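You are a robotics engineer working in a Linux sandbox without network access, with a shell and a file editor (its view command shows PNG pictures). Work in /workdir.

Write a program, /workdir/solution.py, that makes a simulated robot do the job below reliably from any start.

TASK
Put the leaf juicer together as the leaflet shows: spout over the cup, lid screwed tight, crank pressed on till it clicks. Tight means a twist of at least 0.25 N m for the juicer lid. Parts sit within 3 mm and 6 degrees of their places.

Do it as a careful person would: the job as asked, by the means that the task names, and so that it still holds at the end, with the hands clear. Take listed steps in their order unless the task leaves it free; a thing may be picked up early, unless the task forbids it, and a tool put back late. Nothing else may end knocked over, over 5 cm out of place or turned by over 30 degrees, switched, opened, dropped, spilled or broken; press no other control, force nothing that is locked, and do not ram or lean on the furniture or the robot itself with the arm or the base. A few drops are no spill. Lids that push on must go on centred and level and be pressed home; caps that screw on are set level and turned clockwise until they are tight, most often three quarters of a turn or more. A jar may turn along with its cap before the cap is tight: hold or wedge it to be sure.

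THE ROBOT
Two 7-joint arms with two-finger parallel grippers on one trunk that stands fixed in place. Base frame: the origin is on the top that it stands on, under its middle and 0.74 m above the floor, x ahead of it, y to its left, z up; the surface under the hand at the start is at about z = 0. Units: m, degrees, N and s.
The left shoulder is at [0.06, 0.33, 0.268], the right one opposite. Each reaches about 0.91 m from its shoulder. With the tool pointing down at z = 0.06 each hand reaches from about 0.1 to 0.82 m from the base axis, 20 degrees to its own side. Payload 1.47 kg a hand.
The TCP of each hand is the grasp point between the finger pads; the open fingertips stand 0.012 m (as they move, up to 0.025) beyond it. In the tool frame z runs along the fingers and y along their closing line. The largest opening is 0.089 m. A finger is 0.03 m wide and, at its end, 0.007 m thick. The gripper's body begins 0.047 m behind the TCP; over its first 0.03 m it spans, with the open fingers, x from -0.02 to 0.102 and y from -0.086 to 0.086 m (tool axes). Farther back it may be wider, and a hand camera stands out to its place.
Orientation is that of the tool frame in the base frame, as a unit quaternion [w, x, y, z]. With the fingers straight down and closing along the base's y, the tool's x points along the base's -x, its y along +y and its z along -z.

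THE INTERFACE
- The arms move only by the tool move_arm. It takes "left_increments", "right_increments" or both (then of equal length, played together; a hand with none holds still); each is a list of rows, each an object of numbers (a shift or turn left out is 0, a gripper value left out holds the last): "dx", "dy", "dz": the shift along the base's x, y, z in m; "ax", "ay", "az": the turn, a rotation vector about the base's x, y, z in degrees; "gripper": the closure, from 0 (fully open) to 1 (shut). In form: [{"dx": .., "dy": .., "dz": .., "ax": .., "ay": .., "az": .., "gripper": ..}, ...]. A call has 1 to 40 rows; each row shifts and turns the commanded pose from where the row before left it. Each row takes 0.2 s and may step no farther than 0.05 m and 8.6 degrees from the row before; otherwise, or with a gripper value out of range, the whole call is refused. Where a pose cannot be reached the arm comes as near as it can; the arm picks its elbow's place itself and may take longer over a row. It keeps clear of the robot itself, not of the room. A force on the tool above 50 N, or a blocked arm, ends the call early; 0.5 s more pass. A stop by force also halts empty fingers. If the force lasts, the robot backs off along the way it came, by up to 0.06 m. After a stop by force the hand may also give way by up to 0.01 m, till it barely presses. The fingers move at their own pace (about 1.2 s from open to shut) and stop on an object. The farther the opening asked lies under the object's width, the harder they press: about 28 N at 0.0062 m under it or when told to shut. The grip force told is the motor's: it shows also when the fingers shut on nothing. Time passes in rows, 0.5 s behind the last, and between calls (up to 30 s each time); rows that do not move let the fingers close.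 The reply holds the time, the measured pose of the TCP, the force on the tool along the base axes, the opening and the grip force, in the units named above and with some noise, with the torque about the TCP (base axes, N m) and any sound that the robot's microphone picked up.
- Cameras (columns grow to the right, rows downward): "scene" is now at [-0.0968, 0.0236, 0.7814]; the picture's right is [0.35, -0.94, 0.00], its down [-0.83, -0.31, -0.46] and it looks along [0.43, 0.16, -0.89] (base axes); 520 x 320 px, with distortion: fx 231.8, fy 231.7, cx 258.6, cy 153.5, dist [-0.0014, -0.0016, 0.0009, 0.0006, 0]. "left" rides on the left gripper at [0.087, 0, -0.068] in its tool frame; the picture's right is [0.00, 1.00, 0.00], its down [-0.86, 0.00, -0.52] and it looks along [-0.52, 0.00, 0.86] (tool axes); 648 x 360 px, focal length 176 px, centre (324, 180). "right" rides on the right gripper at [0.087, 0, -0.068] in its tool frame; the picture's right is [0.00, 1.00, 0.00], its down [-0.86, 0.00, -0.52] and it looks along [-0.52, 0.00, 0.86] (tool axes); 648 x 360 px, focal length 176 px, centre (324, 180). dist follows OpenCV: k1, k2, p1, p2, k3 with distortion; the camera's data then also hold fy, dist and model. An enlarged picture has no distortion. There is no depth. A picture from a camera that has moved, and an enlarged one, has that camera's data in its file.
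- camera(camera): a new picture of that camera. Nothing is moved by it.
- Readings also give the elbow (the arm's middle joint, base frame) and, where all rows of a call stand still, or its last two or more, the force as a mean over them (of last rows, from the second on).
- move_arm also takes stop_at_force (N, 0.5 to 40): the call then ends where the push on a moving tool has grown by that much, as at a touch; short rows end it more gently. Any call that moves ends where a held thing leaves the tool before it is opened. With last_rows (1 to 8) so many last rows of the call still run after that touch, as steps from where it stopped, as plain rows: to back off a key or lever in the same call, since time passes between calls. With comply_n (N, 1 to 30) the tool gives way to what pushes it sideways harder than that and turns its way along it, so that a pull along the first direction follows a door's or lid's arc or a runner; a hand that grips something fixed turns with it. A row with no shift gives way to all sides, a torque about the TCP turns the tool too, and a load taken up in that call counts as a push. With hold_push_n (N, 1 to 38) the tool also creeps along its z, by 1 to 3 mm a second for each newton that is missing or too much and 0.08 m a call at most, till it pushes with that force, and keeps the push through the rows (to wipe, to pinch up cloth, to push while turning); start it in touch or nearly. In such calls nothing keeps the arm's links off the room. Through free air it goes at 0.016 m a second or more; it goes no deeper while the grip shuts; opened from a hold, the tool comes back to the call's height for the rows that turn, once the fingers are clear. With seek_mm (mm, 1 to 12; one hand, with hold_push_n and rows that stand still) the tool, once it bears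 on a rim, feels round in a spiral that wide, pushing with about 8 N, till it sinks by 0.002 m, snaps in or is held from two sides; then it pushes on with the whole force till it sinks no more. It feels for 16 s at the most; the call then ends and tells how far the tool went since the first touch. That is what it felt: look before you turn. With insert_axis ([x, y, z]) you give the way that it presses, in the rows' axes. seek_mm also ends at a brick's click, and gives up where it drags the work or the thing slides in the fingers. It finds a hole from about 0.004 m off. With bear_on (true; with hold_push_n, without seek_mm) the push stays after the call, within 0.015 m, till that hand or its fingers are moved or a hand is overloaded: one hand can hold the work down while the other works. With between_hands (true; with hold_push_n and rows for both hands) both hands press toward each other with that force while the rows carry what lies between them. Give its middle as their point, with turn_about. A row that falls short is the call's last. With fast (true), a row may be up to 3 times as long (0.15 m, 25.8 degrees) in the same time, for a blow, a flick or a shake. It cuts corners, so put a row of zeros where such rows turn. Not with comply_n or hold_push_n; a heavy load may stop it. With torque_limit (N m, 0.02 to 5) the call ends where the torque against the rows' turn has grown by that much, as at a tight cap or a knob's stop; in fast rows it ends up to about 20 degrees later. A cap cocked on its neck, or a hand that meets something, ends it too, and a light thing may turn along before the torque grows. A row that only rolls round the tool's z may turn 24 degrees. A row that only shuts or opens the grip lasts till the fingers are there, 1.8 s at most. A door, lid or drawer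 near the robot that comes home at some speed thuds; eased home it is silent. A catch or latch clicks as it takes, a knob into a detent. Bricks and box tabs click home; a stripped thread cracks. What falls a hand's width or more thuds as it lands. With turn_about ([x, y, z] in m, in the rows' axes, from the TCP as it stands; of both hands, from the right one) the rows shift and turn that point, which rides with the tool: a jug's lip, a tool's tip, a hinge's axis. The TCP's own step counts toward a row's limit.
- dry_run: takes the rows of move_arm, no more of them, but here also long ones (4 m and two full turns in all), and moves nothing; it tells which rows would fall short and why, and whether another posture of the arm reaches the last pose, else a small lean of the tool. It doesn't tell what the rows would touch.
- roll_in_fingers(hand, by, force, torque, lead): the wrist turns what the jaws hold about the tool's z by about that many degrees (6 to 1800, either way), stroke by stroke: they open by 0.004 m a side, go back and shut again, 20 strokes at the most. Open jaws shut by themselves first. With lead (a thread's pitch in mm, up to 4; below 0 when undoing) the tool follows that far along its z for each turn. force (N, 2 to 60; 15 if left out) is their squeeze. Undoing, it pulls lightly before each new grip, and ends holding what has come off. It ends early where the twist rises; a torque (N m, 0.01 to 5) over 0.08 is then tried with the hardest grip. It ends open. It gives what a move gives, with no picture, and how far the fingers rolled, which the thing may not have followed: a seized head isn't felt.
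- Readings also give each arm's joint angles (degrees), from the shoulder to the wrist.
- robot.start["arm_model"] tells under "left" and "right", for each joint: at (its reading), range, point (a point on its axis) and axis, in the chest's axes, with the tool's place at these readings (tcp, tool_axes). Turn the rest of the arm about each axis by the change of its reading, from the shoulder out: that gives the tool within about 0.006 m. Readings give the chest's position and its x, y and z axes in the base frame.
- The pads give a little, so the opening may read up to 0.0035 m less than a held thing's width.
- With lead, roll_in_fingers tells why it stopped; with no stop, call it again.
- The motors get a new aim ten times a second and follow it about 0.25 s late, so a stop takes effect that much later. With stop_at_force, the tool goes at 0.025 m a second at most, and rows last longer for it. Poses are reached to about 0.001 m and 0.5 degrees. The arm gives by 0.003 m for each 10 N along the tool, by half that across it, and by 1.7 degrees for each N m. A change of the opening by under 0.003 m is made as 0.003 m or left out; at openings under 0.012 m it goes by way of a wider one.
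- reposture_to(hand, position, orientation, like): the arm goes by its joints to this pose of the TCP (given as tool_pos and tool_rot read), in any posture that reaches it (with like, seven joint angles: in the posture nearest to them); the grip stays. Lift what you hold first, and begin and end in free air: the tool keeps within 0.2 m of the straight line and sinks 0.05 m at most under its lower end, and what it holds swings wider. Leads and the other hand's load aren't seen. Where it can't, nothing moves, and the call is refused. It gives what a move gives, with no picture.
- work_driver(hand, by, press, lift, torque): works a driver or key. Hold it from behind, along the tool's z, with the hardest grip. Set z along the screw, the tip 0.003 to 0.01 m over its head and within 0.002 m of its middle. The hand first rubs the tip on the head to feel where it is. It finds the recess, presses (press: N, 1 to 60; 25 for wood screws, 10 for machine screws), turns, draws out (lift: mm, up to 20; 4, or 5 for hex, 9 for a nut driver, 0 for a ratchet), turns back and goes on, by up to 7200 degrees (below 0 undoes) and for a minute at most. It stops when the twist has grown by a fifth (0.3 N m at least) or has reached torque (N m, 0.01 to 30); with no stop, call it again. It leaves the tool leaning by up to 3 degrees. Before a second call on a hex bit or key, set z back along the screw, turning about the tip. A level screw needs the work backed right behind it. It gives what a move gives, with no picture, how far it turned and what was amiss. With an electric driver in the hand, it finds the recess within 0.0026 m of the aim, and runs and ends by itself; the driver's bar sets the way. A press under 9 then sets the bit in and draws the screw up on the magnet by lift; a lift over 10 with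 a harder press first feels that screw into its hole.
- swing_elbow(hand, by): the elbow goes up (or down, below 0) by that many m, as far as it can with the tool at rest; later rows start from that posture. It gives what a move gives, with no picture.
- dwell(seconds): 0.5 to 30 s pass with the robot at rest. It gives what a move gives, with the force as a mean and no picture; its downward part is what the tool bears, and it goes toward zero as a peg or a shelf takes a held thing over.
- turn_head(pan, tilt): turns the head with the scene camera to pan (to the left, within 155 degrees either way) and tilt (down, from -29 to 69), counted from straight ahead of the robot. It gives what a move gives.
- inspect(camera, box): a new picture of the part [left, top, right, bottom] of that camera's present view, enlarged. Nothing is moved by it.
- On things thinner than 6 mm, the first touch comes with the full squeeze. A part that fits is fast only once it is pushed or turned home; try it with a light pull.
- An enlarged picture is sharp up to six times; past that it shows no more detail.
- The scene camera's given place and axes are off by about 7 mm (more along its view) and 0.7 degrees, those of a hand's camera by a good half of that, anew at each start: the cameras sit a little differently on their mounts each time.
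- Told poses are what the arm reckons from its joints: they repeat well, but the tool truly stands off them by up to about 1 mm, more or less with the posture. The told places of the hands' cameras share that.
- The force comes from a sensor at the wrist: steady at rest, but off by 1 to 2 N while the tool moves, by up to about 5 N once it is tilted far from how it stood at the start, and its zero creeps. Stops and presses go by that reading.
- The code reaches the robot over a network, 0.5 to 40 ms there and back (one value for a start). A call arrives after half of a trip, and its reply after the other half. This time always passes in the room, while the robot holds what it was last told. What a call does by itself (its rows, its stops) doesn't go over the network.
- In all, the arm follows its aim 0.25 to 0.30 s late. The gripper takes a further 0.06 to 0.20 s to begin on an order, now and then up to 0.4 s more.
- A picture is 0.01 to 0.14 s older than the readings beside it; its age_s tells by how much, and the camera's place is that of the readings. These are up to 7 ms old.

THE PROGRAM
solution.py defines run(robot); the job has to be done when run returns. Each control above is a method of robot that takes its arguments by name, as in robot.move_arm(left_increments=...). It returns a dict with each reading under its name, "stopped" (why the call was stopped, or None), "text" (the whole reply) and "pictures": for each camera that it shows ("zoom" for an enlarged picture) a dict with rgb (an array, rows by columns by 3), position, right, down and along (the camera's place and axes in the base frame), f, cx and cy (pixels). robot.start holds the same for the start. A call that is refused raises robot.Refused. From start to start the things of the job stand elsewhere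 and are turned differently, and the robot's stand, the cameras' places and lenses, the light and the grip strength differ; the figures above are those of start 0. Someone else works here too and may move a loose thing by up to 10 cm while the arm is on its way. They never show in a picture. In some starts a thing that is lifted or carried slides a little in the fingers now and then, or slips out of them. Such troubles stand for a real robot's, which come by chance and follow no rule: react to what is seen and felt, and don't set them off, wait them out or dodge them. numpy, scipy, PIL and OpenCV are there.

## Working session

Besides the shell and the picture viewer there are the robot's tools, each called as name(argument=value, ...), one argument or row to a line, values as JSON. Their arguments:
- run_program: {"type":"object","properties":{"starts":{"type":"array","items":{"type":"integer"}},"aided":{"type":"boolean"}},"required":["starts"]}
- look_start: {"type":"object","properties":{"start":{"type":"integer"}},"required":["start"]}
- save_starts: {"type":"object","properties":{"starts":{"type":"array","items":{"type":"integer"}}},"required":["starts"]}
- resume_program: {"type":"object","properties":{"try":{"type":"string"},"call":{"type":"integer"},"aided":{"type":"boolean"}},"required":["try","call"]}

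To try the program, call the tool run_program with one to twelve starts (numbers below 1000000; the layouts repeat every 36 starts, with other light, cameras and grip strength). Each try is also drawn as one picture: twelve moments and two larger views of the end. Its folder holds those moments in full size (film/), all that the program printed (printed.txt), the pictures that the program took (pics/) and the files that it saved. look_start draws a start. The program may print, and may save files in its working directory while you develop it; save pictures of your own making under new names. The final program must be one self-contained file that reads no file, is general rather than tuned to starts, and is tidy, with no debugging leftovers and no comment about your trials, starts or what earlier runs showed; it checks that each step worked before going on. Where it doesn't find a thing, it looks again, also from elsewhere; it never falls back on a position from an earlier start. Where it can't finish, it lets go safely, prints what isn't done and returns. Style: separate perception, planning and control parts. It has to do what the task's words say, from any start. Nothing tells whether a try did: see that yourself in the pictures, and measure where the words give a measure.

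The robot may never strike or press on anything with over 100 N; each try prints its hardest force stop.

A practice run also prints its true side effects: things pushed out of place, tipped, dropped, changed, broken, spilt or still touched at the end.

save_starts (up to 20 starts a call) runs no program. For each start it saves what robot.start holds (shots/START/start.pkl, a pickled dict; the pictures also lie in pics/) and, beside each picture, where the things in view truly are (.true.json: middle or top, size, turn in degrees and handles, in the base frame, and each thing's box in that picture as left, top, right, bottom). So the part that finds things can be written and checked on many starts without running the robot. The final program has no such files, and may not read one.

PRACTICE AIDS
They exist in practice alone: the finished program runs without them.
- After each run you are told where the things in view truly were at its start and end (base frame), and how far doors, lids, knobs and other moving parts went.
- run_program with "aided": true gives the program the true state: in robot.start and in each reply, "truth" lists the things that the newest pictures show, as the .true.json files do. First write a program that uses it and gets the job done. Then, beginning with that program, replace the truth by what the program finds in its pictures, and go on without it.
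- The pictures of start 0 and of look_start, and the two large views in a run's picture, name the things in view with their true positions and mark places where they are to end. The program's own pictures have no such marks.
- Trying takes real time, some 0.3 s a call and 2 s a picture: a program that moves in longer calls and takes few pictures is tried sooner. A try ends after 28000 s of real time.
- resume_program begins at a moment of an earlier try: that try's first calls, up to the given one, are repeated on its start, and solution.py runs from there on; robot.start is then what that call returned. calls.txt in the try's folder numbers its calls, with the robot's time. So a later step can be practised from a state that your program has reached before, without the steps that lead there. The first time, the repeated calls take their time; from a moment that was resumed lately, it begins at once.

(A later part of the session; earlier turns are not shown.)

```bash
cd /workdir; cat src/70_job.py
```

```text
# ======================================================================================
# The job
# ======================================================================================

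STANDOFF = 0.005       # gap at which a part is lined up over what it goes into
LID_TORQUE = 0.4       # N m
MOST_LID_TURN = 1500
LID_TIGHT_Z = 0.136
CRANK_HOME_Z = 0.19


class Job:
    def __init__(self, robot):
        self.world = World(robot.start)
        self.link = Link(robot, self.world)
        self.eyes = Eyes(self.link, self.world, robot.start)
        self.airspace = Airspace(self.world)
        self.planner = Planner(self.world, self.airspace)
        self.motion = Motion(self.link, self.world, self.airspace)
        self.gauged = set()     # the hands that have had a close look at the base

    # ---- getting to know the place ----

    def calibrate(self):
        for side in SIDES:
            sights = []
            for opening in (WIDEST, 0.027, 0.06):
                self.motion.fingers(side, opening)
                sights.append(self.eyes.see_fingers(side))
                if len(sights) > 1 and self.eyes.calibrate(side, sights):
                    break
            else:
                raise Trouble(f"the {side} camera doesn't make out its fingers")
            self.motion.fingers(side, WIDEST)

    def find_furniture(self):
        """Finds the table and the leaflet, which the arms have to keep clear of."""
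        world, eyes = self.world, self.eyes
        views = []
        for pan in (0, -115, 115):
            self.link("turn_head", pan=pan, tilt=62)
            views.append(eyes.look("scene"))
        if None in views:
            raise Trouble("the table wasn't found")
        world.table = find_table(views)
        self.link("turn_head", pan=float(np.clip(np.degrees(np.arctan2(*(world.table[1::-1, 3] + (0, 0.15)))), -60, 60)),
                  tilt=62)
        views += eyes.look_with_all().values()
        eyes.find_leaflet(views)
        back = apply(world.table, grid(np.arange(-0.5, 0.51, 0.05), [0.15, 0.2, 0.25], [0.1]))
        for _, view in self.tour(back, np.ones(len(back)), lambda: leaflet in world.places):
            views.append(view)
            eyes.find_leaflet(views)
        if leaflet not in world.places:
            raise Trouble("the leaflet wasn't found")

    def find_juicer(self):
        """Finds the base and as many of the parts as can be seen."""
        views = self.eyes.look_with_all()
        for camera, view in views.items():
            self.eyes.examine(camera, view)
        self.seek([base, *PARTS], seen=views.values(), rounds=5)
        self.seek([base])
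        if base not in self.world.places:
            raise Trouble("the base wasn't found")

    def seek(self, things, seen=(), around=None, rounds=8):
        """Looks over the table from more and more places until these things are found."""
        world = self.world
        points = world.table_points(0.04, 0.04, 0.025)
        points = points[room_at(points, world.things() + world.stands()) > 0.015]
        interest = np.ones(len(points))
        if around is not None:
            interest += 20 * (np.linalg.norm(points[:, :2] - around[:2], axis=1) < 0.15)
        for view in seen:
            interest *= np.where(self.covered_by(view, points), 0.2, 1)
        for side, view in self.tour(points, interest, lambda: all(thing in world.places for thing in things), rounds):
            self.eyes.examine(side, view)

    def tour(self, points, interest, enough, rounds=8):
        """Views of the hands' cameras, each from where most is to be seen that is still of interest."""
        lookouts = None
        for _ in range(rounds):
            if enough():
                return
            lookouts = lookouts or self.airspace.lookouts(points)
            merits = [sight @ interest / (8 + effort(posture - self.world.postures[side]))
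                      for side, posture, sight in lookouts]
            side, posture, sight = lookouts.pop(int(np.argmax(merits)))
            try:
                self.motion.fingers(side, WIDEST)
                self.motion.travel(side, [posture])
            except Trouble:
                interest *= np.where(sight, 0.8, 1)
                continue
            view = self.eyes.look(side)
            if view:
                interest *= np.where(self.covered_by(view, points), 0.15, np.where(sight, 0.6, 1))
                yield side, view

    def covered_by(self, view, points):
        rest_of_view = view.behind(self.world.things())
        corners = points + 0.02 * np.r_[np.eye(3), -np.eye(3)][:, None]
        return rest_of_view.sees(view.project(corners)).all(0) & (view.pixel_size(points) < 4.5 * MM)

    # ---- taking a part up and setting it down ----

    def approach(self, part):
        """Brings a hand over a part, going after it if it has been moved. Gives the move to make."""
        world, looked = self.world, None
        for _ in range(10):
            move = self.planner.next_move(part)
            side, pick = move.first.side, move.first.pick
            above = shift(z=pick.lift) @ pick.tool
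            there = distance(world.tools[side], above) < 0.03 and angle_between(world.tools[side], above) < 20
            self.motion.fingers(side, WIDEST)
            try:
                self.motion.travel(side, pick.postures, move.first.drop.postures)
            except NoWay:
                self.planner.spoilt.append((side, pick.tool))
                continue
            if not (there and looked == side) and not self.planner.in_line(part, world.places[part]):
                before, looked = dict(world.places), side
                self.eyes.recheck(side, part)
                if part not in world.places:
                    raise Lost(f"the {part.name} isn't where it was")
                if world.changed_near(part, before):
                    continue
            if part is not cup or not self.turns_out_upended(move.first):
                return move
        raise Trouble(f"no hand came to rest over the {part.name}")

    def turns_out_upended(self, move):
        """Feels whether the clear cup's top is open, if that is in doubt. Tells whether it stands otherwise than thought."""
        world, motion, side, place = self.world, self.motion, move.side, self.world.places[cup]
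        if len(world.ways[cup]) == 1 or abs(place[2, 2]) < 0.9:
            return False
        rim = pose(world.middle(cup) * (1, 1, 2), move.pick.tool[:3, :3]) @ shift(z=-fingertip(0))
        rise = max(world.tools[side][2, 3], rim[2, 3] + LOW_THINGS)
        motion.fingers(side, 0)
        motion.reach(side, shift(z=rise - rim[2, 3]) @ rim)
        motion.reach(side, shift(z=0.03) @ rim)
        shut = motion.lower(side, shift(z=-6 * MM) @ rim, gentle=0.02, force=3)
        motion.rise(side, rise)
        world.ways[cup] = [cup.rest_poses[-1 if shut else 0]]
        if shut == (place[2, 2] < 0):
            return False
        world.places[cup] = shift(*place[:2, 3]) @ world.ways[cup][0]
        return True

    def pick(self, move):
        world, motion, part, side, grip = self.world, self.motion, move.part, move.side, move.grip
        motion.fingers(side, (grip.width + grip.spare) * MM)
        tool = move.pick.tool
        lowest = apply(tool, gripper(round(grip.width + grip.spare)).skin)[:, 2].min()
        clear = apply(world.places[part], part.shape.skin)[:, 2].max() + 0.012 - lowest
        motion.reach(side, shift(z=move.pick.lift) @ tool)
        motion.reach(side, shift(z=max(clear, LOW_THINGS + 0.01 - lowest)) @ tool)
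        if motion.lower(side, shift(z=clear) @ tool, gentle=0):
            raise Trouble(f"the hand met something over the {part.name}")
        view = self.eyes.close_up(side, apply(world.places[part], part.shape.skin), 0.012)
        fit = self.eyes.locate(view, part, (2, 2, 0.7), (0.3, 0.3, 2))
        if fit.agreement < 0.3:
            world.lose(part)
            raise Lost(f"the {part.name} isn't under the hand")
        if part is bowl and move.seats and spout_fit(view, fit.frame).agreement < 0.55:
            raise Trouble("the spout isn't where it seemed to be")
        world.places[part] = laid_like(fit.frame, world.places[part])
        tool = world.places[part] @ move.hold
        motion.reach(side, shift(z=clear) @ tool)
        motion.lower(side, tool)
        if distance(world.tools[side], tool) > 3 * MM:
            raise Trouble(f"the fingers didn't get round the {part.name}")
        if not motion.grasp(side, grip):
            raise Trouble(f"the fingers didn't close on the {part.name}")
        self.note_load(move, world.places.pop(part))
        motion.rise(side, tool[2, 3] + move.pick.lift)
        self.see_load(side)

    def note_load(self, move, place):
        """Enters that the fingers have shut on a part at this pose, which centres it between them."""
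        grasp = inverse(self.world.tools[move.side]) @ place
        self.world.loads[move.side] = (move.part, shift(y=inverse(move.hold)[1, 3] - grasp[1, 3]) @ grasp)

    def take_over(self, move):
        """Passes a part from one hand to the other in the air."""
        world, motion, side, giver = self.world, self.motion, move.side, move.giver.side
        motion.travel(giver, move.giver.drop.postures[::-1])
        self.see_load(giver)
        motion.fingers(side, WIDEST)
        motion.follow(side, self.airspace.route(side, move.pick.postures[0], world.postures[giver]))
        tool = world.load_pose(giver) @ move.hold
        motion.reach(side, tool @ shift(z=-0.07))
        if motion.glide(side, tool, 0.005, stop_at_force=5) or not motion.grasp(side, move.grip):
            raise Trouble(f"the {side} hand didn't get hold of the {move.part.name}")
        self.note_load(move, world.load_pose(giver))
        del world.loads[giver]
        motion.fingers(giver, WIDEST)
        motion.reach(giver, world.tools[giver] @ shift(z=-BACK_OFF))
        self.see_load(side)

    def see_load(self, side, *more_points):
        """Measures the part in the fingers, in a view that holds some more points too. Gives the view."""
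        part = self.world.loads[side][0]
        points = np.vstack([apply(self.world.load_pose(side), part.shape.skin), *more_points])
        view = self.eyes.close_up(side, points, 0.008)
        self.motion.check_loads()
        if not self.eyes.locate_load(side, view):
            raise Trouble(f"the {part.name} doesn't sit in the fingers as it should")
        return view

    def tool_for(self, side, place):
        """The tool pose that brings the part in the fingers to this pose."""
        return place @ inverse(self.world.loads[side][1])

    def release(self, move):
        side = move.side
        self.world.places[move.part] = self.world.load_pose(side)
        del self.world.loads[side]
        self.motion.fingers(side, (move.grip.width + min(move.grip.spare, 12)) * MM)

    def withdraw(self, move):
        self.motion.rise(move.side, move.drop.tool[2, 3] + move.drop.lift)

    def set_down(self, move):
        side = move.side
        self.see_load(side)
        tool = self.tool_for(side, move.target)
        self.motion.reach(side, shift(z=LOW_THINGS + 0.01) @ tool)
        self.motion.lower(side, shift(z=-3 * MM) @ tool, gentle=0.008)
        if self.world.tools[side][2, 3] - tool[2, 3] > 5 * MM:
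            raise Trouble(f"something is in the way of the {move.part.name}")
        self.release(move)
        self.world.places[move.part] = move.target
        if move.part is not cup or len(self.world.ways[cup]) == 1:
            self.world.ways[move.part] = [shift(z=move.target[2, 3]) @ pose(rotation=move.target[:3, :3])]
        self.withdraw(move)

    # ---- fitting a part ----

    def gauge_base(self, side):
        """Measures the base with this hand's camera, once; what is already on it goes along."""
        world = self.world
        if side not in self.gauged:
            before = world.places[base]
            view = self.eyes.close_up(side, apply(before, BASE.skin), 0.025)
            fit = self.eyes.locate(view, base, (2, 2, 0.7) if self.gauged else (8, 8, 0.7), (0.2, 0.2, 2))
            if fit.agreement < 0.3:
                raise Trouble("the base isn't seen where it should be")
            change = laid_like(fit.frame, before) @ inverse(before)
            for thing in (base, *world.fitted):
                world.places[thing] = change @ world.places[thing]
            self.gauged.add(side)

    def over(self, side, part, guide, z):
        """The tool pose that holds a part level at this height, in line with a guide."""
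        world = self.world
        centre = world.places[guide] @ inverse(guide.seat_pose) @ part.seat_pose
        yaw = yaw_of(world.places[base] if part.keyed else world.load_pose(side))
        return self.tool_for(side, flat_pose(*centre[:2, 3], z, yaw))

    def see_guide(self, side, guide):
        """Measures a guide and the part over it in the same picture. Tells whether the guide was seen."""
        world = self.world
        rim = apply(world.places[guide], guide.shape.skin)
        view = self.see_load(side, rim[length(rim - world.load_pose(side)[:3, 3]) < 0.06])
        fit = self.eyes.locate(view, guide, (1.2, 1.2, 0.5), (0.2, 0.2, 1))
        if fit.agreement > 0.25:
            world.places[guide] = laid_like(fit.frame, world.places[guide])
        return fit.agreement > 0.25

    def line_up(self, side, part, guide, z):
        """Brings a part in line with a guide, looking from a step aside if the part hides it."""
        world = self.world
        self.motion.lower(side, self.over(side, part, guide, z), gentle=0)
        for _ in range(3):
            before = world.tools[side]
            if not self.see_guide(side, guide) and guide is part.guides[0][0]:
                self.motion.glide(side, before @ shift(y=0.022), 0.008, stop_at_force=6)
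                if not self.see_guide(side, guide):
                    raise Trouble(f"the {guide.name} isn't seen where it should be")
            target = self.over(side, part, guide, z)
            self.motion.glide(side, target, 0.002, stop_at_force=6)
            if np.linalg.norm((target - before)[:2, 3]) < 1.2 * MM and angle_between(before, target) < 1.5:
                return

    def slide_in(self, side, part, guide, entry, bottom, last):
        """Lowers a part past the height at which it meets a guide, down to another."""
        enough = entry - max(1.8 * MM, 0.3 * (entry - bottom)) if last else bottom + MM
        for attempt in range(3):
            self.line_up(side, part, guide, entry + STANDOFF)
            touched = self.motion.lower(side, self.over(side, part, guide, bottom - 4 * MM * last), gentle=0.01 * last)
            if touched and self.world.load_pose(side)[2, 3] > enough and attempt:
                self.motion.feel_for_hole(side)
                self.motion.lower(side, shift(z=bottom - 4 * MM * last - self.world.load_pose(side)[2, 3])
                                  @ self.world.tools[side], gentle=0.01)
            if self.world.load_pose(side)[2, 3] <= enough:
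                return
            self.motion.rise(side, self.over(side, part, guide, entry + STANDOFF)[2, 3])
        raise Trouble(f"the {part.name} doesn't go onto the {guide.name}")

    def fit_in(self, move):
        world, side, part = self.world, move.side, move.part
        self.gauge_base(side)
        self.see_load(side)
        guide, entry = part.guides[0]
        self.motion.reach(side, self.over(side, part, guide, world.load_pose(side)[2, 3]))
        bottoms = [entry * MM + STANDOFF for _, entry in part.guides[1:]] + [part.seat[1] * MM]
        for (guide, entry), bottom in zip(part.guides, bottoms):
            self.slide_in(side, part, guide, entry * MM, bottom, bottom == bottoms[-1])
        if part is lid:
            self.screw_on(move)
        elif part is crank:
            self.click_on(move)
        else:
            self.release(move)
        self.withdraw(move)
        self.inspect(side, part)

    def screw_on(self, move):
        world, motion, side = self.world, self.motion, move.side
        motion.press(side, 5)
        self.release(move)
        start, end = self.planner.free_roll(side, 120)
        poised = world.tools[side] @ turn(Z_AXIS, start)
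        if end - start < 20:
            raise Trouble("the hand has no room to turn the lid")
        for _ in range(int(MOST_LID_TURN / (end - start))):
            poised[2, 3] = world.tools[side][2, 3]
            motion.fingers(side, (move.grip.width + 11) * MM)
            motion.reach(side, poised)
            reply = self.link("roll_in_fingers", hand=side, by=float(end - start), force=25, torque=LID_TORQUE, lead=4)
            if "torque asked" in reply["text"]:
                break
        else:
            raise Trouble("the lid doesn't get tight")
        world.places[lid] = shift(z=LID_TIGHT_Z - world.places[lid][2, 3]) @ world.places[lid]
        motion.fingers(side, (move.grip.width + 14) * MM)

    def click_on(self, move):
        world, motion, side = self.world, self.motion, move.side
        clicked = "snap" in motion.press(side, 26)
        self.release(move)
        for force in (30, 38):
            if clicked:
                break
            hub = world.places[crank]
            tool = hub @ Grip(0, (0, 0, 20.6)).hold(yaw_of(inverse(hub) @ world.tools[side] @ TOOL_DOWN))
            motion.rise(side, tool[2, 3] + 0.008)
            motion.fingers(side, 0)
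            motion.lower(side, shift(z=-4 * MM) @ tool)
            clicked = "snap" in motion.press(side, force, rows=15)
        if not clicked:
            raise Trouble("the crank didn't click")
        world.places[crank] = shift(z=CRANK_HOME_Z - world.places[crank][2, 3]) @ world.places[crank]

    def inspect(self, side, part):
        """Checks in a picture that a part sits in its place."""
        world, guide = self.world, part.guides[0][0]
        x, y, z = (world.places[guide] @ inverse(guide.seat_pose) @ part.seat_pose)[:3, 3]
        seat = flat_pose(x, y, {lid: LID_TIGHT_Z, crank: CRANK_HOME_Z}.get(part, part.seat[1] * MM), yaw_of(world.places[part]))
        world.places[part] = seat
        self.motion.fingers(side, WIDEST)
        view = self.eyes.close_up(side, apply(seat, part.shape.skin), 0.02)
        fit = self.eyes.locate(view, part, (1.2, 1.2, 0.5), (0.5, 0.5, 2))
        loose = self.eyes.locate(view, part, (2, 2, 3), (4, 4, 2))
        if max(fit.agreement, loose.agreement) < 0.25:
            world.lose(part)
            raise Trouble(f"the {part.name} isn't in the juicer")
        if loose.agreement > 1.3 * fit.agreement and (distance(loose.frame, seat) > 4 * MM or tilt_of(loose.frame) > 5):
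            world.places[part] = loose.frame
            raise Trouble(f"the {part.name} sits askew")
        world.places[part] = laid_like(fit.frame, seat)
        world.fitted.append(part)

    # ---- the steps, and what to do when one goes wrong ----

    def add(self, part):
        """Gets one part into the juicer, trying again after trouble."""
        world, failures, last_seen = self.world, 0, None
        while part not in world.fitted:
            move = None
            try:
                if part not in world.places:
                    self.seek([part], around=last_seen)
                if part not in world.places:
                    world.lose(part)
                    raise Trouble(f"the {part.name} wasn't found")
                last_seen = world.middle(part)
                move = self.approach(part)
                self.carry_out(move)
            except Trouble as trouble:
                print(f"Trouble: {trouble}.")
                failures += 0.5 if isinstance(trouble, Lost) else 2 if isinstance(trouble, OutOfReach) else 1
                if isinstance(trouble, OutOfReach):
                    world.lose(part)
                if move:
                    last_seen = world.tools[move.first.side][:3, 3]
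                    if not isinstance(trouble, Lost):
                        failed, site = (move.first, move.first.pick) if part in world.places else (move, move.drop)
                        self.planner.spoilt.append((failed.side, site.tool))
                    self.recover(move)
                if failures >= 7:
                    raise

    def carry_out(self, move):
        self.pick(move.first)
        if move.giver:
            self.take_over(move)
        self.motion.travel(move.side, move.drop.postures)
        (self.fit_in if move.seats else self.set_down)(move)

    def recover(self, move):
        """Leaves the hands of a failed move empty and high up."""
        world, motion = self.world, self.motion
        steps = {step.side: step for step in (move, move.first)}
        for side, step in sorted(steps.items(), key=lambda pair: pair[0] in world.loads):
            tool = world.tools[side]
            if side not in world.loads:
                motion.fingers(side, max(world.openings[side], step.grip.width * MM) + 0.012)
            near = min((step.pick, step.drop), key=lambda site: distance(site.tool, tool))
            if near.lift != BACK_OFF:
                motion.rise(side, near.tool[2, 3] + near.lift)
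            elif side not in world.loads and distance(near.tool, tool) < 0.08:
                motion.reach(side, near.tool @ shift(z=-BACK_OFF))
            if side in world.loads:
                way_down = self.planner.way_down(step)
                motion.travel(side, way_down.drop.postures)
                self.set_down(way_down)

    def stand_clear(self):
        """Takes both hands away from the juicer."""
        world = self.world
        for side in SIDES:
            if base in world.places and distance(world.tools[side], world.places[base] @ shift(z=0.2)) < 0.2:
                self.motion.rise(side, 0.36)


def run(robot):
    job = Job(robot)
    try:
        job.calibrate()
        job.find_furniture()
        job.find_juicer()
        for part in PARTS:
            job.add(part)
        print("The juicer is put together.")
    except Trouble as trouble:
        left_over = ", ".join(part.name for part in PARTS if part not in job.world.fitted)
        print(f"Giving up: {trouble}. Not fitted: {left_over}.")
    job.stand_clear()
```

```bash
cd /workdir; cat src/30_views.py src/35_fit.py src/40_detect.py
```

```text
# ======================================================================================
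# Perception: pictures and views
# ======================================================================================

# Redness, blueness and lightness of each paint beside the table's, and how much they vary.
TABLE_PAINT = ((0, 0, -0.05), (0.014, 0.018, 0.35))
PAINTS = {
    "white": ((-0.042, 0.092, -0.2), (0.017, 0.032, 0.5)),
    "paper": ((-0.04, 0.09, 0.15), (0.025, 0.03, 0.3)),
    "steel": ((-0.035, 0.09, -0.25), (0.027, 0.042, 0.4)),
    "dim": ((-0.072, 0.19, -0.85), (0.025, 0.055, 0.5)),
    "black": ((-0.052, 0.17, -1.1), (0.035, 0.065, 0.35)),
    "glass": ((-0.09, 0.078, -0.05), (0.024, 0.027, 0.22)),
    "tile": ((-0.14, 0.06, -0.1), (0.025, 0.03, 0.35)),
    "brown": ((0.15, 0.05, -1.1), (0.065, 0.06, 0.4)),
    "red": ((0.8, 0.06, -0.75), (0.3, 0.07, 0.45)),
    "orange": ((0.51, -0.5, -0.6), (0.11, 0.22, 0.4)),
    "lime": ((-0.48, -0.59, -0.5), (0.11, 0.17, 0.45)),
    "pine": ((-0.48, -0.05, -0.8), (0.12, 0.07, 0.45)),
}


class Lens:
    """What is learnt about a camera: how it truly sits, and the colour that the table has in it."""

    def __init__(self):
        self.correction = np.eye(4)
        self.table_tint = None


class Picture:
    """A camera's picture, and the maps of colours and edges that are drawn from it."""

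    def __init__(self, shot, lens):
        self.lens, self.rgb = lens, np.asarray(shot["rgb"])
        self.size = np.array(self.rgb.shape[1::-1])
        self.focal, self.centre = shot["f"], np.array([shot["cx"], shot["cy"]]) - 0.5
        self.grains = {}

    def shows(self, pixels, margin=2):
        off = abs(pixels - (self.size - 1) / 2) - ((self.size - 1) / 2 - margin)
        return np.maximum(off[..., 0], off[..., 1]) < 0

    def read(self, image, pixels, *layer):
        """Values of a map of this picture, which may be coarser than the picture."""
        row, column = (np.clip((pixels[..., axis] + 0.5) * (count / self.size[axis]), 0, count - 1).astype(int)
                       for axis, count in zip((1, 0), image.shape))
        return image[(row, column, *layer)]

    def tones(self):
        return cv2.GaussianBlur(np.log(np.float32(self.rgb) + 25), (0, 0), 0.8)

    def tints(self):
        """Redness, blueness and lightness, such that a shadow changes only the last."""
        red, green, blue = cv2.split(cv2.GaussianBlur(np.log(np.float32(self.rgb) + 6), (0, 0), 0.8))
        light = (red + green + blue) / 3
        return np.dstack([red - green, blue - green - 0.07 * light, light])

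    def density(self, paint):
        """How likely each pixel's colour is for a paint."""
        centre, spread = np.float32(paint)
        scaled = cv2.transform(self.tints, np.c_[np.eye(3), -centre - self.lens.table_tint] / spread[:, None])
        return cv2.pow(cv2.transform(scaled * scaled, np.array([[1, 1, 1, 6]]) / 6), -4) / spread.prod()

    def table_odds(self):
        """From -1 to 1, whether the table's top is what the picture shows around each pixel."""
        return np.clip(4 * cv2.blur(1 / (1 + 300 / self.density(TABLE_PAINT)), (7, 7)) - 2.6, -1, 1)

    def paint_odds(self):
        """From -1 to 1, whether each pixel shows a paint rather than the table or anything else."""
        table = self.density(TABLE_PAINT)
        return np.dstack([np.float16(2 / (1 + (table + 0.04 / math.prod(paint[1])) / self.density(paint)) - 1)
                          for paint in PAINTS.values()])

    def grain(self, blur):
        """Edge directions as doubled angles: of length near 1 on a clear edge, near 0 on a plain area."""
        if blur and blur not in self.grains:
            self.grains[blur] = cv2.GaussianBlur(self.grain(0), (0, 0), blur)
        elif blur not in self.grains:
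            dx, dy = (cv2.Sobel(self.tones, cv2.CV_32F, *order, scale=0.125) for order in ((1, 0), (0, 1)))
            xx, xy, yy = (cv2.GaussianBlur((a * b).sum(2), (0, 0), 0.7) for a, b in ((dx, dx), (dx, dy), (dy, dy)))
            floor = max(4 * float(np.quantile(xx + yy, 0.25)), 1e-4)
            self.grains[0] = np.dstack([xx - yy, 2 * xy]) / (xx + yy + floor)[..., None]
        return self.grains[blur]

    def edge_support(self, pixels, normals, blur=0):
        """How well the picture's edges agree with these, from -1 to 1."""
        grain, nx, ny = self.read(self.grain(blur), pixels), normals[..., 0], normals[..., 1]
        return grain[..., 0] * (nx * nx - ny * ny) + grain[..., 1] * 2 * nx * ny

    def nearest_edges(self, pixels, normals, reach):
        """Offsets along the normals to the best edge within reach (in pixels), and how clear each is."""
        offsets = np.arange(-reach - 1.5, reach + 1.6, 0.5)
        tangents = np.c_[normals[:, 1], -normals[:, 0]]
        profile = 0
        for aside in (-2, 0, 2):
            spots = ((pixels + aside * tangents)[:, None] + offsets[:, None] * normals[:, None]).astype(np.float32)
            profile = profile + cv2.remap(self.tones, spots, None, cv2.INTER_CUBIC, borderMode=cv2.BORDER_REPLICATE) / 3
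        slope = np.linalg.norm(profile[:, 2:] - profile[:, :-2], axis=2)
        before, here, after = slope[:, :-2], slope[:, 1:-1], slope[:, 2:]
        clarity = here ** 2 / (here ** 2 + 0.02 ** 2)
        merit = ((here >= before) & (here > after)) * clarity * here ** 0.25 / (1 + (offsets[2:-2] / reach) ** 2)
        rows, best = np.arange(len(pixels)), merit.argmax(1)
        a, b, c = before[rows, best], here[rows, best], after[rows, best]
        offset = offsets[2:-2][best] + np.clip(0.25 * (c - a) / np.maximum(2 * b - a - c, 1e-6), -0.25, 0.25)
        aligned = np.clip(1 + self.edge_support(pixels + offset[:, None] * normals, normals), 0, 1)
        return offset, clarity[rows, best] * (merit[rows, best] > 0) * aligned


class View:
    """A picture with its camera's pose, and with the placed shapes that are known to cover parts of it."""

    def __init__(self, picture, frame, screens=()):
        self.picture, self.frame, self.screens = picture, frame, list(screens)
        self.eye, self.into_camera = frame[:3, 3], inverse(frame)

    def behind(self, screens):
        return View(self.picture, self.frame, self.screens + screens)

    def project(self, points):
        local = apply(self.into_camera, points)
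        return local[..., :2] / np.maximum(local[..., 2:], 1e-3) * self.picture.focal + self.picture.centre

    def pixel_size(self, points):
        return np.maximum(apply(self.into_camera, points)[..., 2], 0.02) / self.picture.focal

    def normals(self, points, tangents):
        """Pixels of edge points, and the directions across the edges there."""
        pixels = self.project(points)
        along = unit(self.project(points + 0.1 * MM * tangents) - pixels)
        return pixels, np.stack([-along[..., 1], along[..., 0]], -1)

    def uncovered(self):
        """A coarse map of where no screen covers the picture."""
        columns, rows = self.picture.size // 3
        pixels = (grid(range(rows), range(columns))[:, ::-1] + 0.5) * self.picture.size / (columns, rows) - 0.5
        rays = unit(np.c_[(pixels - self.picture.centre) / self.picture.focal, np.ones(len(pixels))])
        free = np.isinf(in_batches(lambda some: range_to(self.screens, self.eye, some), rays @ self.frame[:3, :3].T, 5000))
        return cv2.erode(free.reshape(rows, columns).astype(np.uint8), np.ones((3, 3))) > 0

    def sees(self, pixels):
        return self.picture.shows(pixels) & self.picture.read(self.uncovered, pixels)

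    def sample(self, image, points, *layer):
        """Values of a map of the picture at these points; 0 where they can't be seen."""
        pixels = self.project(points)
        return np.float32(self.picture.read(image, pixels, *layer)) * self.sees(pixels)

    def edges_of(self, shape, frame):
        """Points and tangents along the edges of a placed shape that are in view, and which share these are."""
        spacing = max(4 * self.pixel_size(apply(frame, shape.middle)), shape.radius / 40)
        points, tangents = shape.visible_edges(apply(inverse(frame), self.eye), spacing)
        points, tangents = apply(frame, points), tangents @ frame[:3, :3].T
        seen = (self.picture.shows(self.project(points), 4)
                & (range_to(self.screens, self.eye, unit(points - self.eye)) > np.linalg.norm(points - self.eye, axis=1)))
        return points[seen], tangents[seen], seen.sum() / max(len(seen), 1)

    def paint_blob(self, paints, points, radius):
        """By how much some paints are commoner within a radius of these points than just beyond it."""
        size = self.picture.size
        sums = cv2.integral(np.float32(self.picture.paint_odds[..., paints]).max(2).clip(0)
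                            * cv2.resize(self.uncovered.astype(np.float32), tuple(map(int, size))))
        pixels, half = self.project(points), radius / self.pixel_size(points)[:, None]

        def total(reach):
            (left, top), (right, bottom) = (np.clip(pixels + way * reach, 0, size).astype(int).T for way in (-1, 1))
            return sums[bottom, right] - sums[bottom, left] - sums[top, right] + sums[top, left]

        return (total(half) - (total(3 * half) - total(2 * half)) / 5) / (2 * half[:, 0]) ** 2


def range_to(solids, eye, rays):
    """How far rays from an eye run before they meet one of these placed shapes, its own housing apart."""
    nearest = np.full(len(rays), np.inf)
    for shape, frame in solids:
        centre = apply(frame, shape.middle) - eye
        spare = centre @ centre - shape.radius ** 2
        near = rays @ centre > (np.sqrt(spare) if spare > 0 else -np.inf)
        if near.any():
            hits = shape.first_hit(frame, eye, rays[near])
            nearest[near] = np.minimum(nearest[near], np.where(hits > 0.03, hits, np.inf).min(0))
    return nearest


# ======================================================================================
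# Perception: measuring poses by edges
# ======================================================================================

@dataclasses.dataclass
class Fit:
    frame: np.ndarray
    agreement: float    # share of the edges in view that the pictures show where they should be
    in_view: float      # share of the edges that is in view


class Slack:
    """How far a pose may be off: three shifts in mm and three turns, along and about the axes of a pivot."""

    def __init__(self, expected, shifts, turns, pivot=None):
        self.expected = expected
        self.pivot = pose(expected[:3, 3]) if pivot is None else pivot
        self.spread = np.r_[np.multiply(shifts, MM), np.radians(turns)]

    def frame(self, twist):
        return self.pivot @ twist_pose(twist) @ inverse(self.pivot) @ self.expected

    def effects(self, view, points, pixels, normals):
        """How many pixels each edge point moves across its edge for each unit of a twist."""
        nudged = view.project(points + 0.1 * MM * self.pivot[:3, :3].T[:, None])
        push = ((nudged - pixels) * normals).sum(2).T / (0.1 * MM)
        return np.c_[push, np.cross(apply(inverse(self.pivot), points), push)]


def refine(sights, slack, twist, reaches):
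    """Draws shapes onto the nearest edges in pictures. `sights` holds pairs of a view and a shape."""
    for reach in reaches:
        rows, shares = [], []
        for view, shape in sights:
            points, tangents, share = view.edges_of(shape, slack.frame(twist))
            shares.append(share)
            if len(points):
                pixels, normals = view.normals(points, tangents)
                rows.append((slack.effects(view, points, pixels, normals),
                             *view.picture.nearest_edges(pixels, normals, reach)))
        if not rows:
            return Fit(slack.expected, 0.0, 0.0)
        effects, offsets, clarity = map(np.concatenate, zip(*rows))
        step = np.zeros(6)
        for tolerance in np.geomspace(reach, max(0.8, reach / 4), 8):
            weights = 0.2 * clarity / (1 + ((offsets - effects @ step) / tolerance) ** 2) ** 2
            step = np.linalg.solve(effects.T @ (effects * weights[:, None]) + np.diag(slack.spread ** -2),
                                   effects.T @ (weights * offsets) - twist / slack.spread ** 2)
        twist = twist + step
    return Fit(slack.frame(twist), np.mean(clarity * (abs(offsets - effects @ step) < 1)), max(shares))


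def measure(sights, slack, tries=3):
    """The pose within the slack that best lays the shapes on their edges in the pictures."""
    twists = np.random.default_rng(0).normal(size=(2000, 6)) * 1.3 * slack.spread
    support = -0.004 * ((twists / slack.spread) ** 2).sum(1)
    for view, shape in sights:
        points, tangents, _ = view.edges_of(shape, slack.expected)
        if len(points):
            points, tangents = (array[::len(points) // 150 + 1] for array in (points, tangents))
            moves = twists[:, None, :3] + np.cross(twists[:, None, 3:], apply(inverse(slack.pivot), points))
            pixels = view.project(points + moves @ slack.pivot[:3, :3].T)
            support += (view.picture.edge_support(pixels, view.normals(points, tangents)[1], 2)
                        * view.picture.shows(pixels)).mean(1) / len(sights)
    starts = [np.zeros(6), *twists[np.argsort(-support)[:tries]]]
    return max((refine(sights, slack, twist, (6, 4, 2.5, 2, 1.5)) for twist in starts), key=lambda fit: fit.agreement)


# ======================================================================================
# Perception: finding things
# ======================================================================================

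Aspect = collections.namedtuple("Aspect", "edges tangents patches paints weights halo")
SLANT = (1, -2, 2)   # an ordinary direction to see a thing from


def paint_numbers(names):
    return np.array([list(PAINTS).index(name) for name in names], int)


@functools.cache
def paints_of(shape):
    return paint_numbers({solid.paint for solid in shape.solids} & set(PAINTS))


@functools.cache
def aspect(shape, direction):
    """What a shape shows toward a direction. Paints that cover little of it weigh more for their area."""
    eye = shape.middle + max(0.35, 3 * shape.radius) * unit(np.array(direction))
    points, paints, away = shape.sketch(eye, 26)
    painted = (away == 0) & [paint in PAINTS for paint in paints]
    paints = paint_numbers(paints[painted])
    weights = (np.bincount(paints)[paints] / max(len(paints), 1)) ** -0.5
    return Aspect(*shape.visible_edges(eye, shape.radius / 6), points[painted], paints, weights,
                  points[(away > 1.5) & (away < 2.5)])


def likeness(view, shape, frames, blur=None):
    """For each pose, a quick guess at how much of the colours and, given a blur, the edges the shape explains."""
    eyes = ((view.eye - frames[:, :3, 3])[:, None] @ frames[:, :3, :3])[:, 0]
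    codes = np.rint(3 * unit(eyes - shape.middle)).astype(int)
    _, firsts, groups = np.unique(codes @ [49, 7, 1], return_index=True, return_inverse=True)
    usual, odds, result = aspect(shape, SLANT), view.picture.paint_odds, np.zeros(len(frames))
    for group, first in enumerate(firsts):
        look, chosen = aspect(shape, tuple(codes[first])), frames[groups == group]
        merit = view.sample(odds, apply(chosen, look.patches), look.paints) @ look.weights / usual.weights.sum()
        spilt = view.sample(odds, apply(chosen, look.halo), np.bincount(usual.paints).argmax())
        merit -= np.maximum(spilt, 0).sum(1) / len(usual.halo)
        if blur is not None:
            points = apply(chosen, look.edges)
            pixels, normals = view.normals(points, look.tangents @ chosen[:, :3, :3].transpose(0, 2, 1))
            support = (view.picture.edge_support(pixels, normals, blur) - 0.2) * view.sees(pixels)
            merit = 0.5 * merit + 0.8 * support.sum(1) / len(usual.edges)
        result[groups == group] = merit
    return result


def overlap(view, shape, frame):
    """How well a placed shape and the patch of its paints in the picture cover each other, from 0 to 1."""
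    points, paints, away = shape.sketch(apply(inverse(frame), view.eye), 50)
    pixels = view.project(apply(frame, points))
    chances, seen = (np.float32(view.picture.read(view.picture.paint_odds, pixels)) + 1) / 2, view.sees(pixels)
    inside, outside = seen & (away == 0), seen & (away > 1) & (away < 10)
    any_own = chances[:, paints_of(shape)].max(1)
    found = (chances[inside, paint_numbers(paints[inside])] + any_own[inside]).sum() / 2
    return found / (inside.sum() + np.maximum(2 * any_own[outside] - 1, 0).sum() + 1)


def peaks(guesses, merits, apart, count, least):
    """The best rows of x, y and yaw, leaving out those that are much like a better one."""
    chosen = []
    while len(chosen) < count and merits.max(initial=least) > least:
        chosen.append(guesses[merits.argmax()])
        alike = ((np.linalg.norm(guesses[:, :2] - chosen[-1][:2], axis=1) < apart)
                 & (abs(wrap(guesses[:, 2] - chosen[-1][2])) < 50))
        merits = np.where(alike, least, merits)
    return chosen


def spots_round(centres, reach, step):
    """Level grids of points within reach of some centres."""
    offsets = grid(*[np.arange(-reach, reach + MM, step)] * 2, [0])
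    return (np.reshape(centres, (-1, 1, 3)) + offsets[length(offsets) < reach]).reshape(-1, 3)


def search(views, thing, rest, spots, step, yaws=None):
    """Likely poses of a thing that lies in one way on the table, as pairs of merit and pose, the best first.

    Its middle is tried over spots that are a step apart.
    """
    shape, middle = thing.shape, apply(rest, thing.shape.middle)
    if not len(spots):
        return []
    if yaws is None:
        yaws = [0] if thing.plain and abs(rest[2, 2]) > 0.99 else range(0, 360, 15)

    def frames(guesses):
        x, y, yaw = np.transpose(guesses)
        return flat_pose(x, y, 0, yaw) @ pose(-middle * (1, 1, 0)) @ rest

    def merits(guesses, fineness=None):
        size = np.median([view.pixel_size(np.r_[guesses[0, :2], middle[2]]) for view in views])
        return sum(likeness(view, shape, frames(guesses), fineness and min(8, round(0.5 * fineness / size)))
                   for view in views)

    guesses = np.c_[np.repeat(spots[:, :2], len(yaws), 0), np.tile(yaws, len(spots))]
    guesses = guesses[np.argsort(-in_batches(merits, guesses, 800))[:400]]
    nudges = grid(*[np.linspace(-0.7, 0.7, 5) * step] * 2, np.linspace(-9, 9, 5) if len(yaws) > 1 else [0])
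    found = []
    for guess in peaks(guesses, merits(guesses, step), shape.radius / 2, 4, -0.1):
        near = merits(guess + nudges, step / 3)
        found.append((near.max(), frames(guess + nudges[[near.argmax()]])[0]))
    return sorted(found, key=lambda pair: -pair[0])


def search_step(shape):
    return max(shape.radius / 11, 5 * MM)


def sightings(view, thing, rests, free_points):
    """Where a thing may have its middle by a camera's whole view, the likeliest first."""
    shape, found = thing.shape, []
    for rest in rests:
        points = free_points * (1, 1, 0) + apply(rest, shape.middle) * (0, 0, 1)
        centres = peaks(points, view.paint_blob(paints_of(shape), points, 0.6 * shape.radius), 1.2 * shape.radius, 5, 0.04)
        step = 1.3 * search_step(shape)
        found += search([view], thing, rest, spots_round(centres, 0.55 * shape.radius, step), step)
    return [apply(frame, shape.middle) for merit, frame in sorted(found, key=lambda pair: -pair[0]) if merit > 0.15]


Sighting = collections.namedtuple("Sighting", "score thing frame")


def explanations(view, middle, rests, height_slack):
    """What may lie near a point, by a close view, the best first. `rests` tells how each thing may lie."""
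    guesses = []
    for thing, ways in rests.items():
        step = search_step(thing.shape)
        spots = spots_round(middle, 0.03, step)
        if view.sample(view.picture.paint_odds, spots[:, None], paints_of(thing.shape)).clip(0).max(1).mean() > 0.03:
            found = [pair for rest in ways for pair in search([view], thing, rest, spots, step)]
            guesses += [(merit, thing, frame) for merit, frame in sorted(found, key=lambda pair: -pair[0])[:3 + len(ways)]]
    found = []
    for merit, thing, frame in guesses:
        if merit > max(0.05, 0.5 * max(guess[0] for guess in guesses)):
            fit = measure([(view, thing.shape)], Slack(frame, (2, 2, height_slack), (0.3, 0.3, 5)), 2)
            if fit.in_view > 0.5:
                score = (fit.agreement + overlap(view, thing.shape, fit.frame)) / 2
                if thing is bowl:
                    spout = spout_fit(view, fit.frame)
                    score -= 0.2 * spout.in_view * max(0, 0.7 - spout.agreement)
                found.append(Sighting(score, thing, laid_like(fit.frame, frame)))
    return sorted(found, key=lambda sighting: -sighting.score)


def spout_fit(view, frame):
    """Whether the spout, which alone tells how the bowl is turned, shows where it should."""
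    return refine([(view.behind([(BOWL_BODY, frame)]), SPOUT)], Slack(frame, (0.5, 0.5, 0.5), (0.2, 0.2, 1)),
                  np.zeros(6), (2, 1.5))


def laid_like(measured, resting):
    """A measured pose, given the height and tilt of a pose that rests on the table."""
    twist = yaw_of(measured @ inverse(resting))
    return flat_pose(*measured[:2, 3], resting[2, 3], twist) @ pose(rotation=resting[:3, :3])


def table_tint(view, points):
    """The commonest plain colour at these points of the picture."""
    picture, pixels = view.picture, view.project(points)
    plain = view.sees(pixels) & (np.linalg.norm(picture.read(picture.grain(2), pixels), axis=1) < 0.2)
    tints = picture.read(picture.tints, pixels[plain])
    if len(tints) < 30:
        return None
    alike = (abs(tints[::len(tints) // 200 + 1, None, :2] - tints[:, :2]) < (0.02, 0.035)).all(2)
    return np.median(tints[alike[alike.sum(1).argmax()]], axis=0)


def find_table(views):
    """The table's frame: where its top covers most of the table's colour, backed by the wall's."""
    cell, steps = 0.02, np.arange(-1.5, 1.5, 0.02)
    spots = grid(steps, steps, [0])
    votes = sum(view.sample(view.picture.table_odds, spots) for view in views)
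    votes = np.clip(votes, -1, 1).reshape(len(steps), -1).astype(np.float32)
    best, frame = -np.inf, None
    for yaw in range(0, 180, 2):
        index = ((apply(turn(Z_AXIS, yaw), spots)[:, 1::-1] - steps[0]) / cell).astype(np.float32)
        turned = cv2.remap(votes, index.reshape(*votes.shape, 2), None, cv2.INTER_LINEAR)
        covered = cv2.blur(turned, tuple(np.rint(2 * TABLE_HALF[::-1] / cell).astype(int)))
        if covered.max() > best:
            best, frame = covered.max(), turn(Z_AXIS, yaw) @ pose(spots[covered.argmax()])
    slack = Slack(frame, (20, 20, 0.1), (0.01, 0.01, 2))
    frame = refine([(view, TABLE) for view in views], slack, np.zeros(6), (8, 5, 3)).frame
    wall = grid(np.arange(-0.7, 0.7, 0.02), [TABLE_HALF[1]], np.arange(0.04, 0.4, 0.02))

    def backing(table):
        return sum(view.sample(view.picture.paint_odds, apply(table, wall), paint_numbers(["tile"])).clip(0).sum()
                   for view in views)

    return max(frame, frame @ turn(Z_AXIS, 180), key=backing)
```

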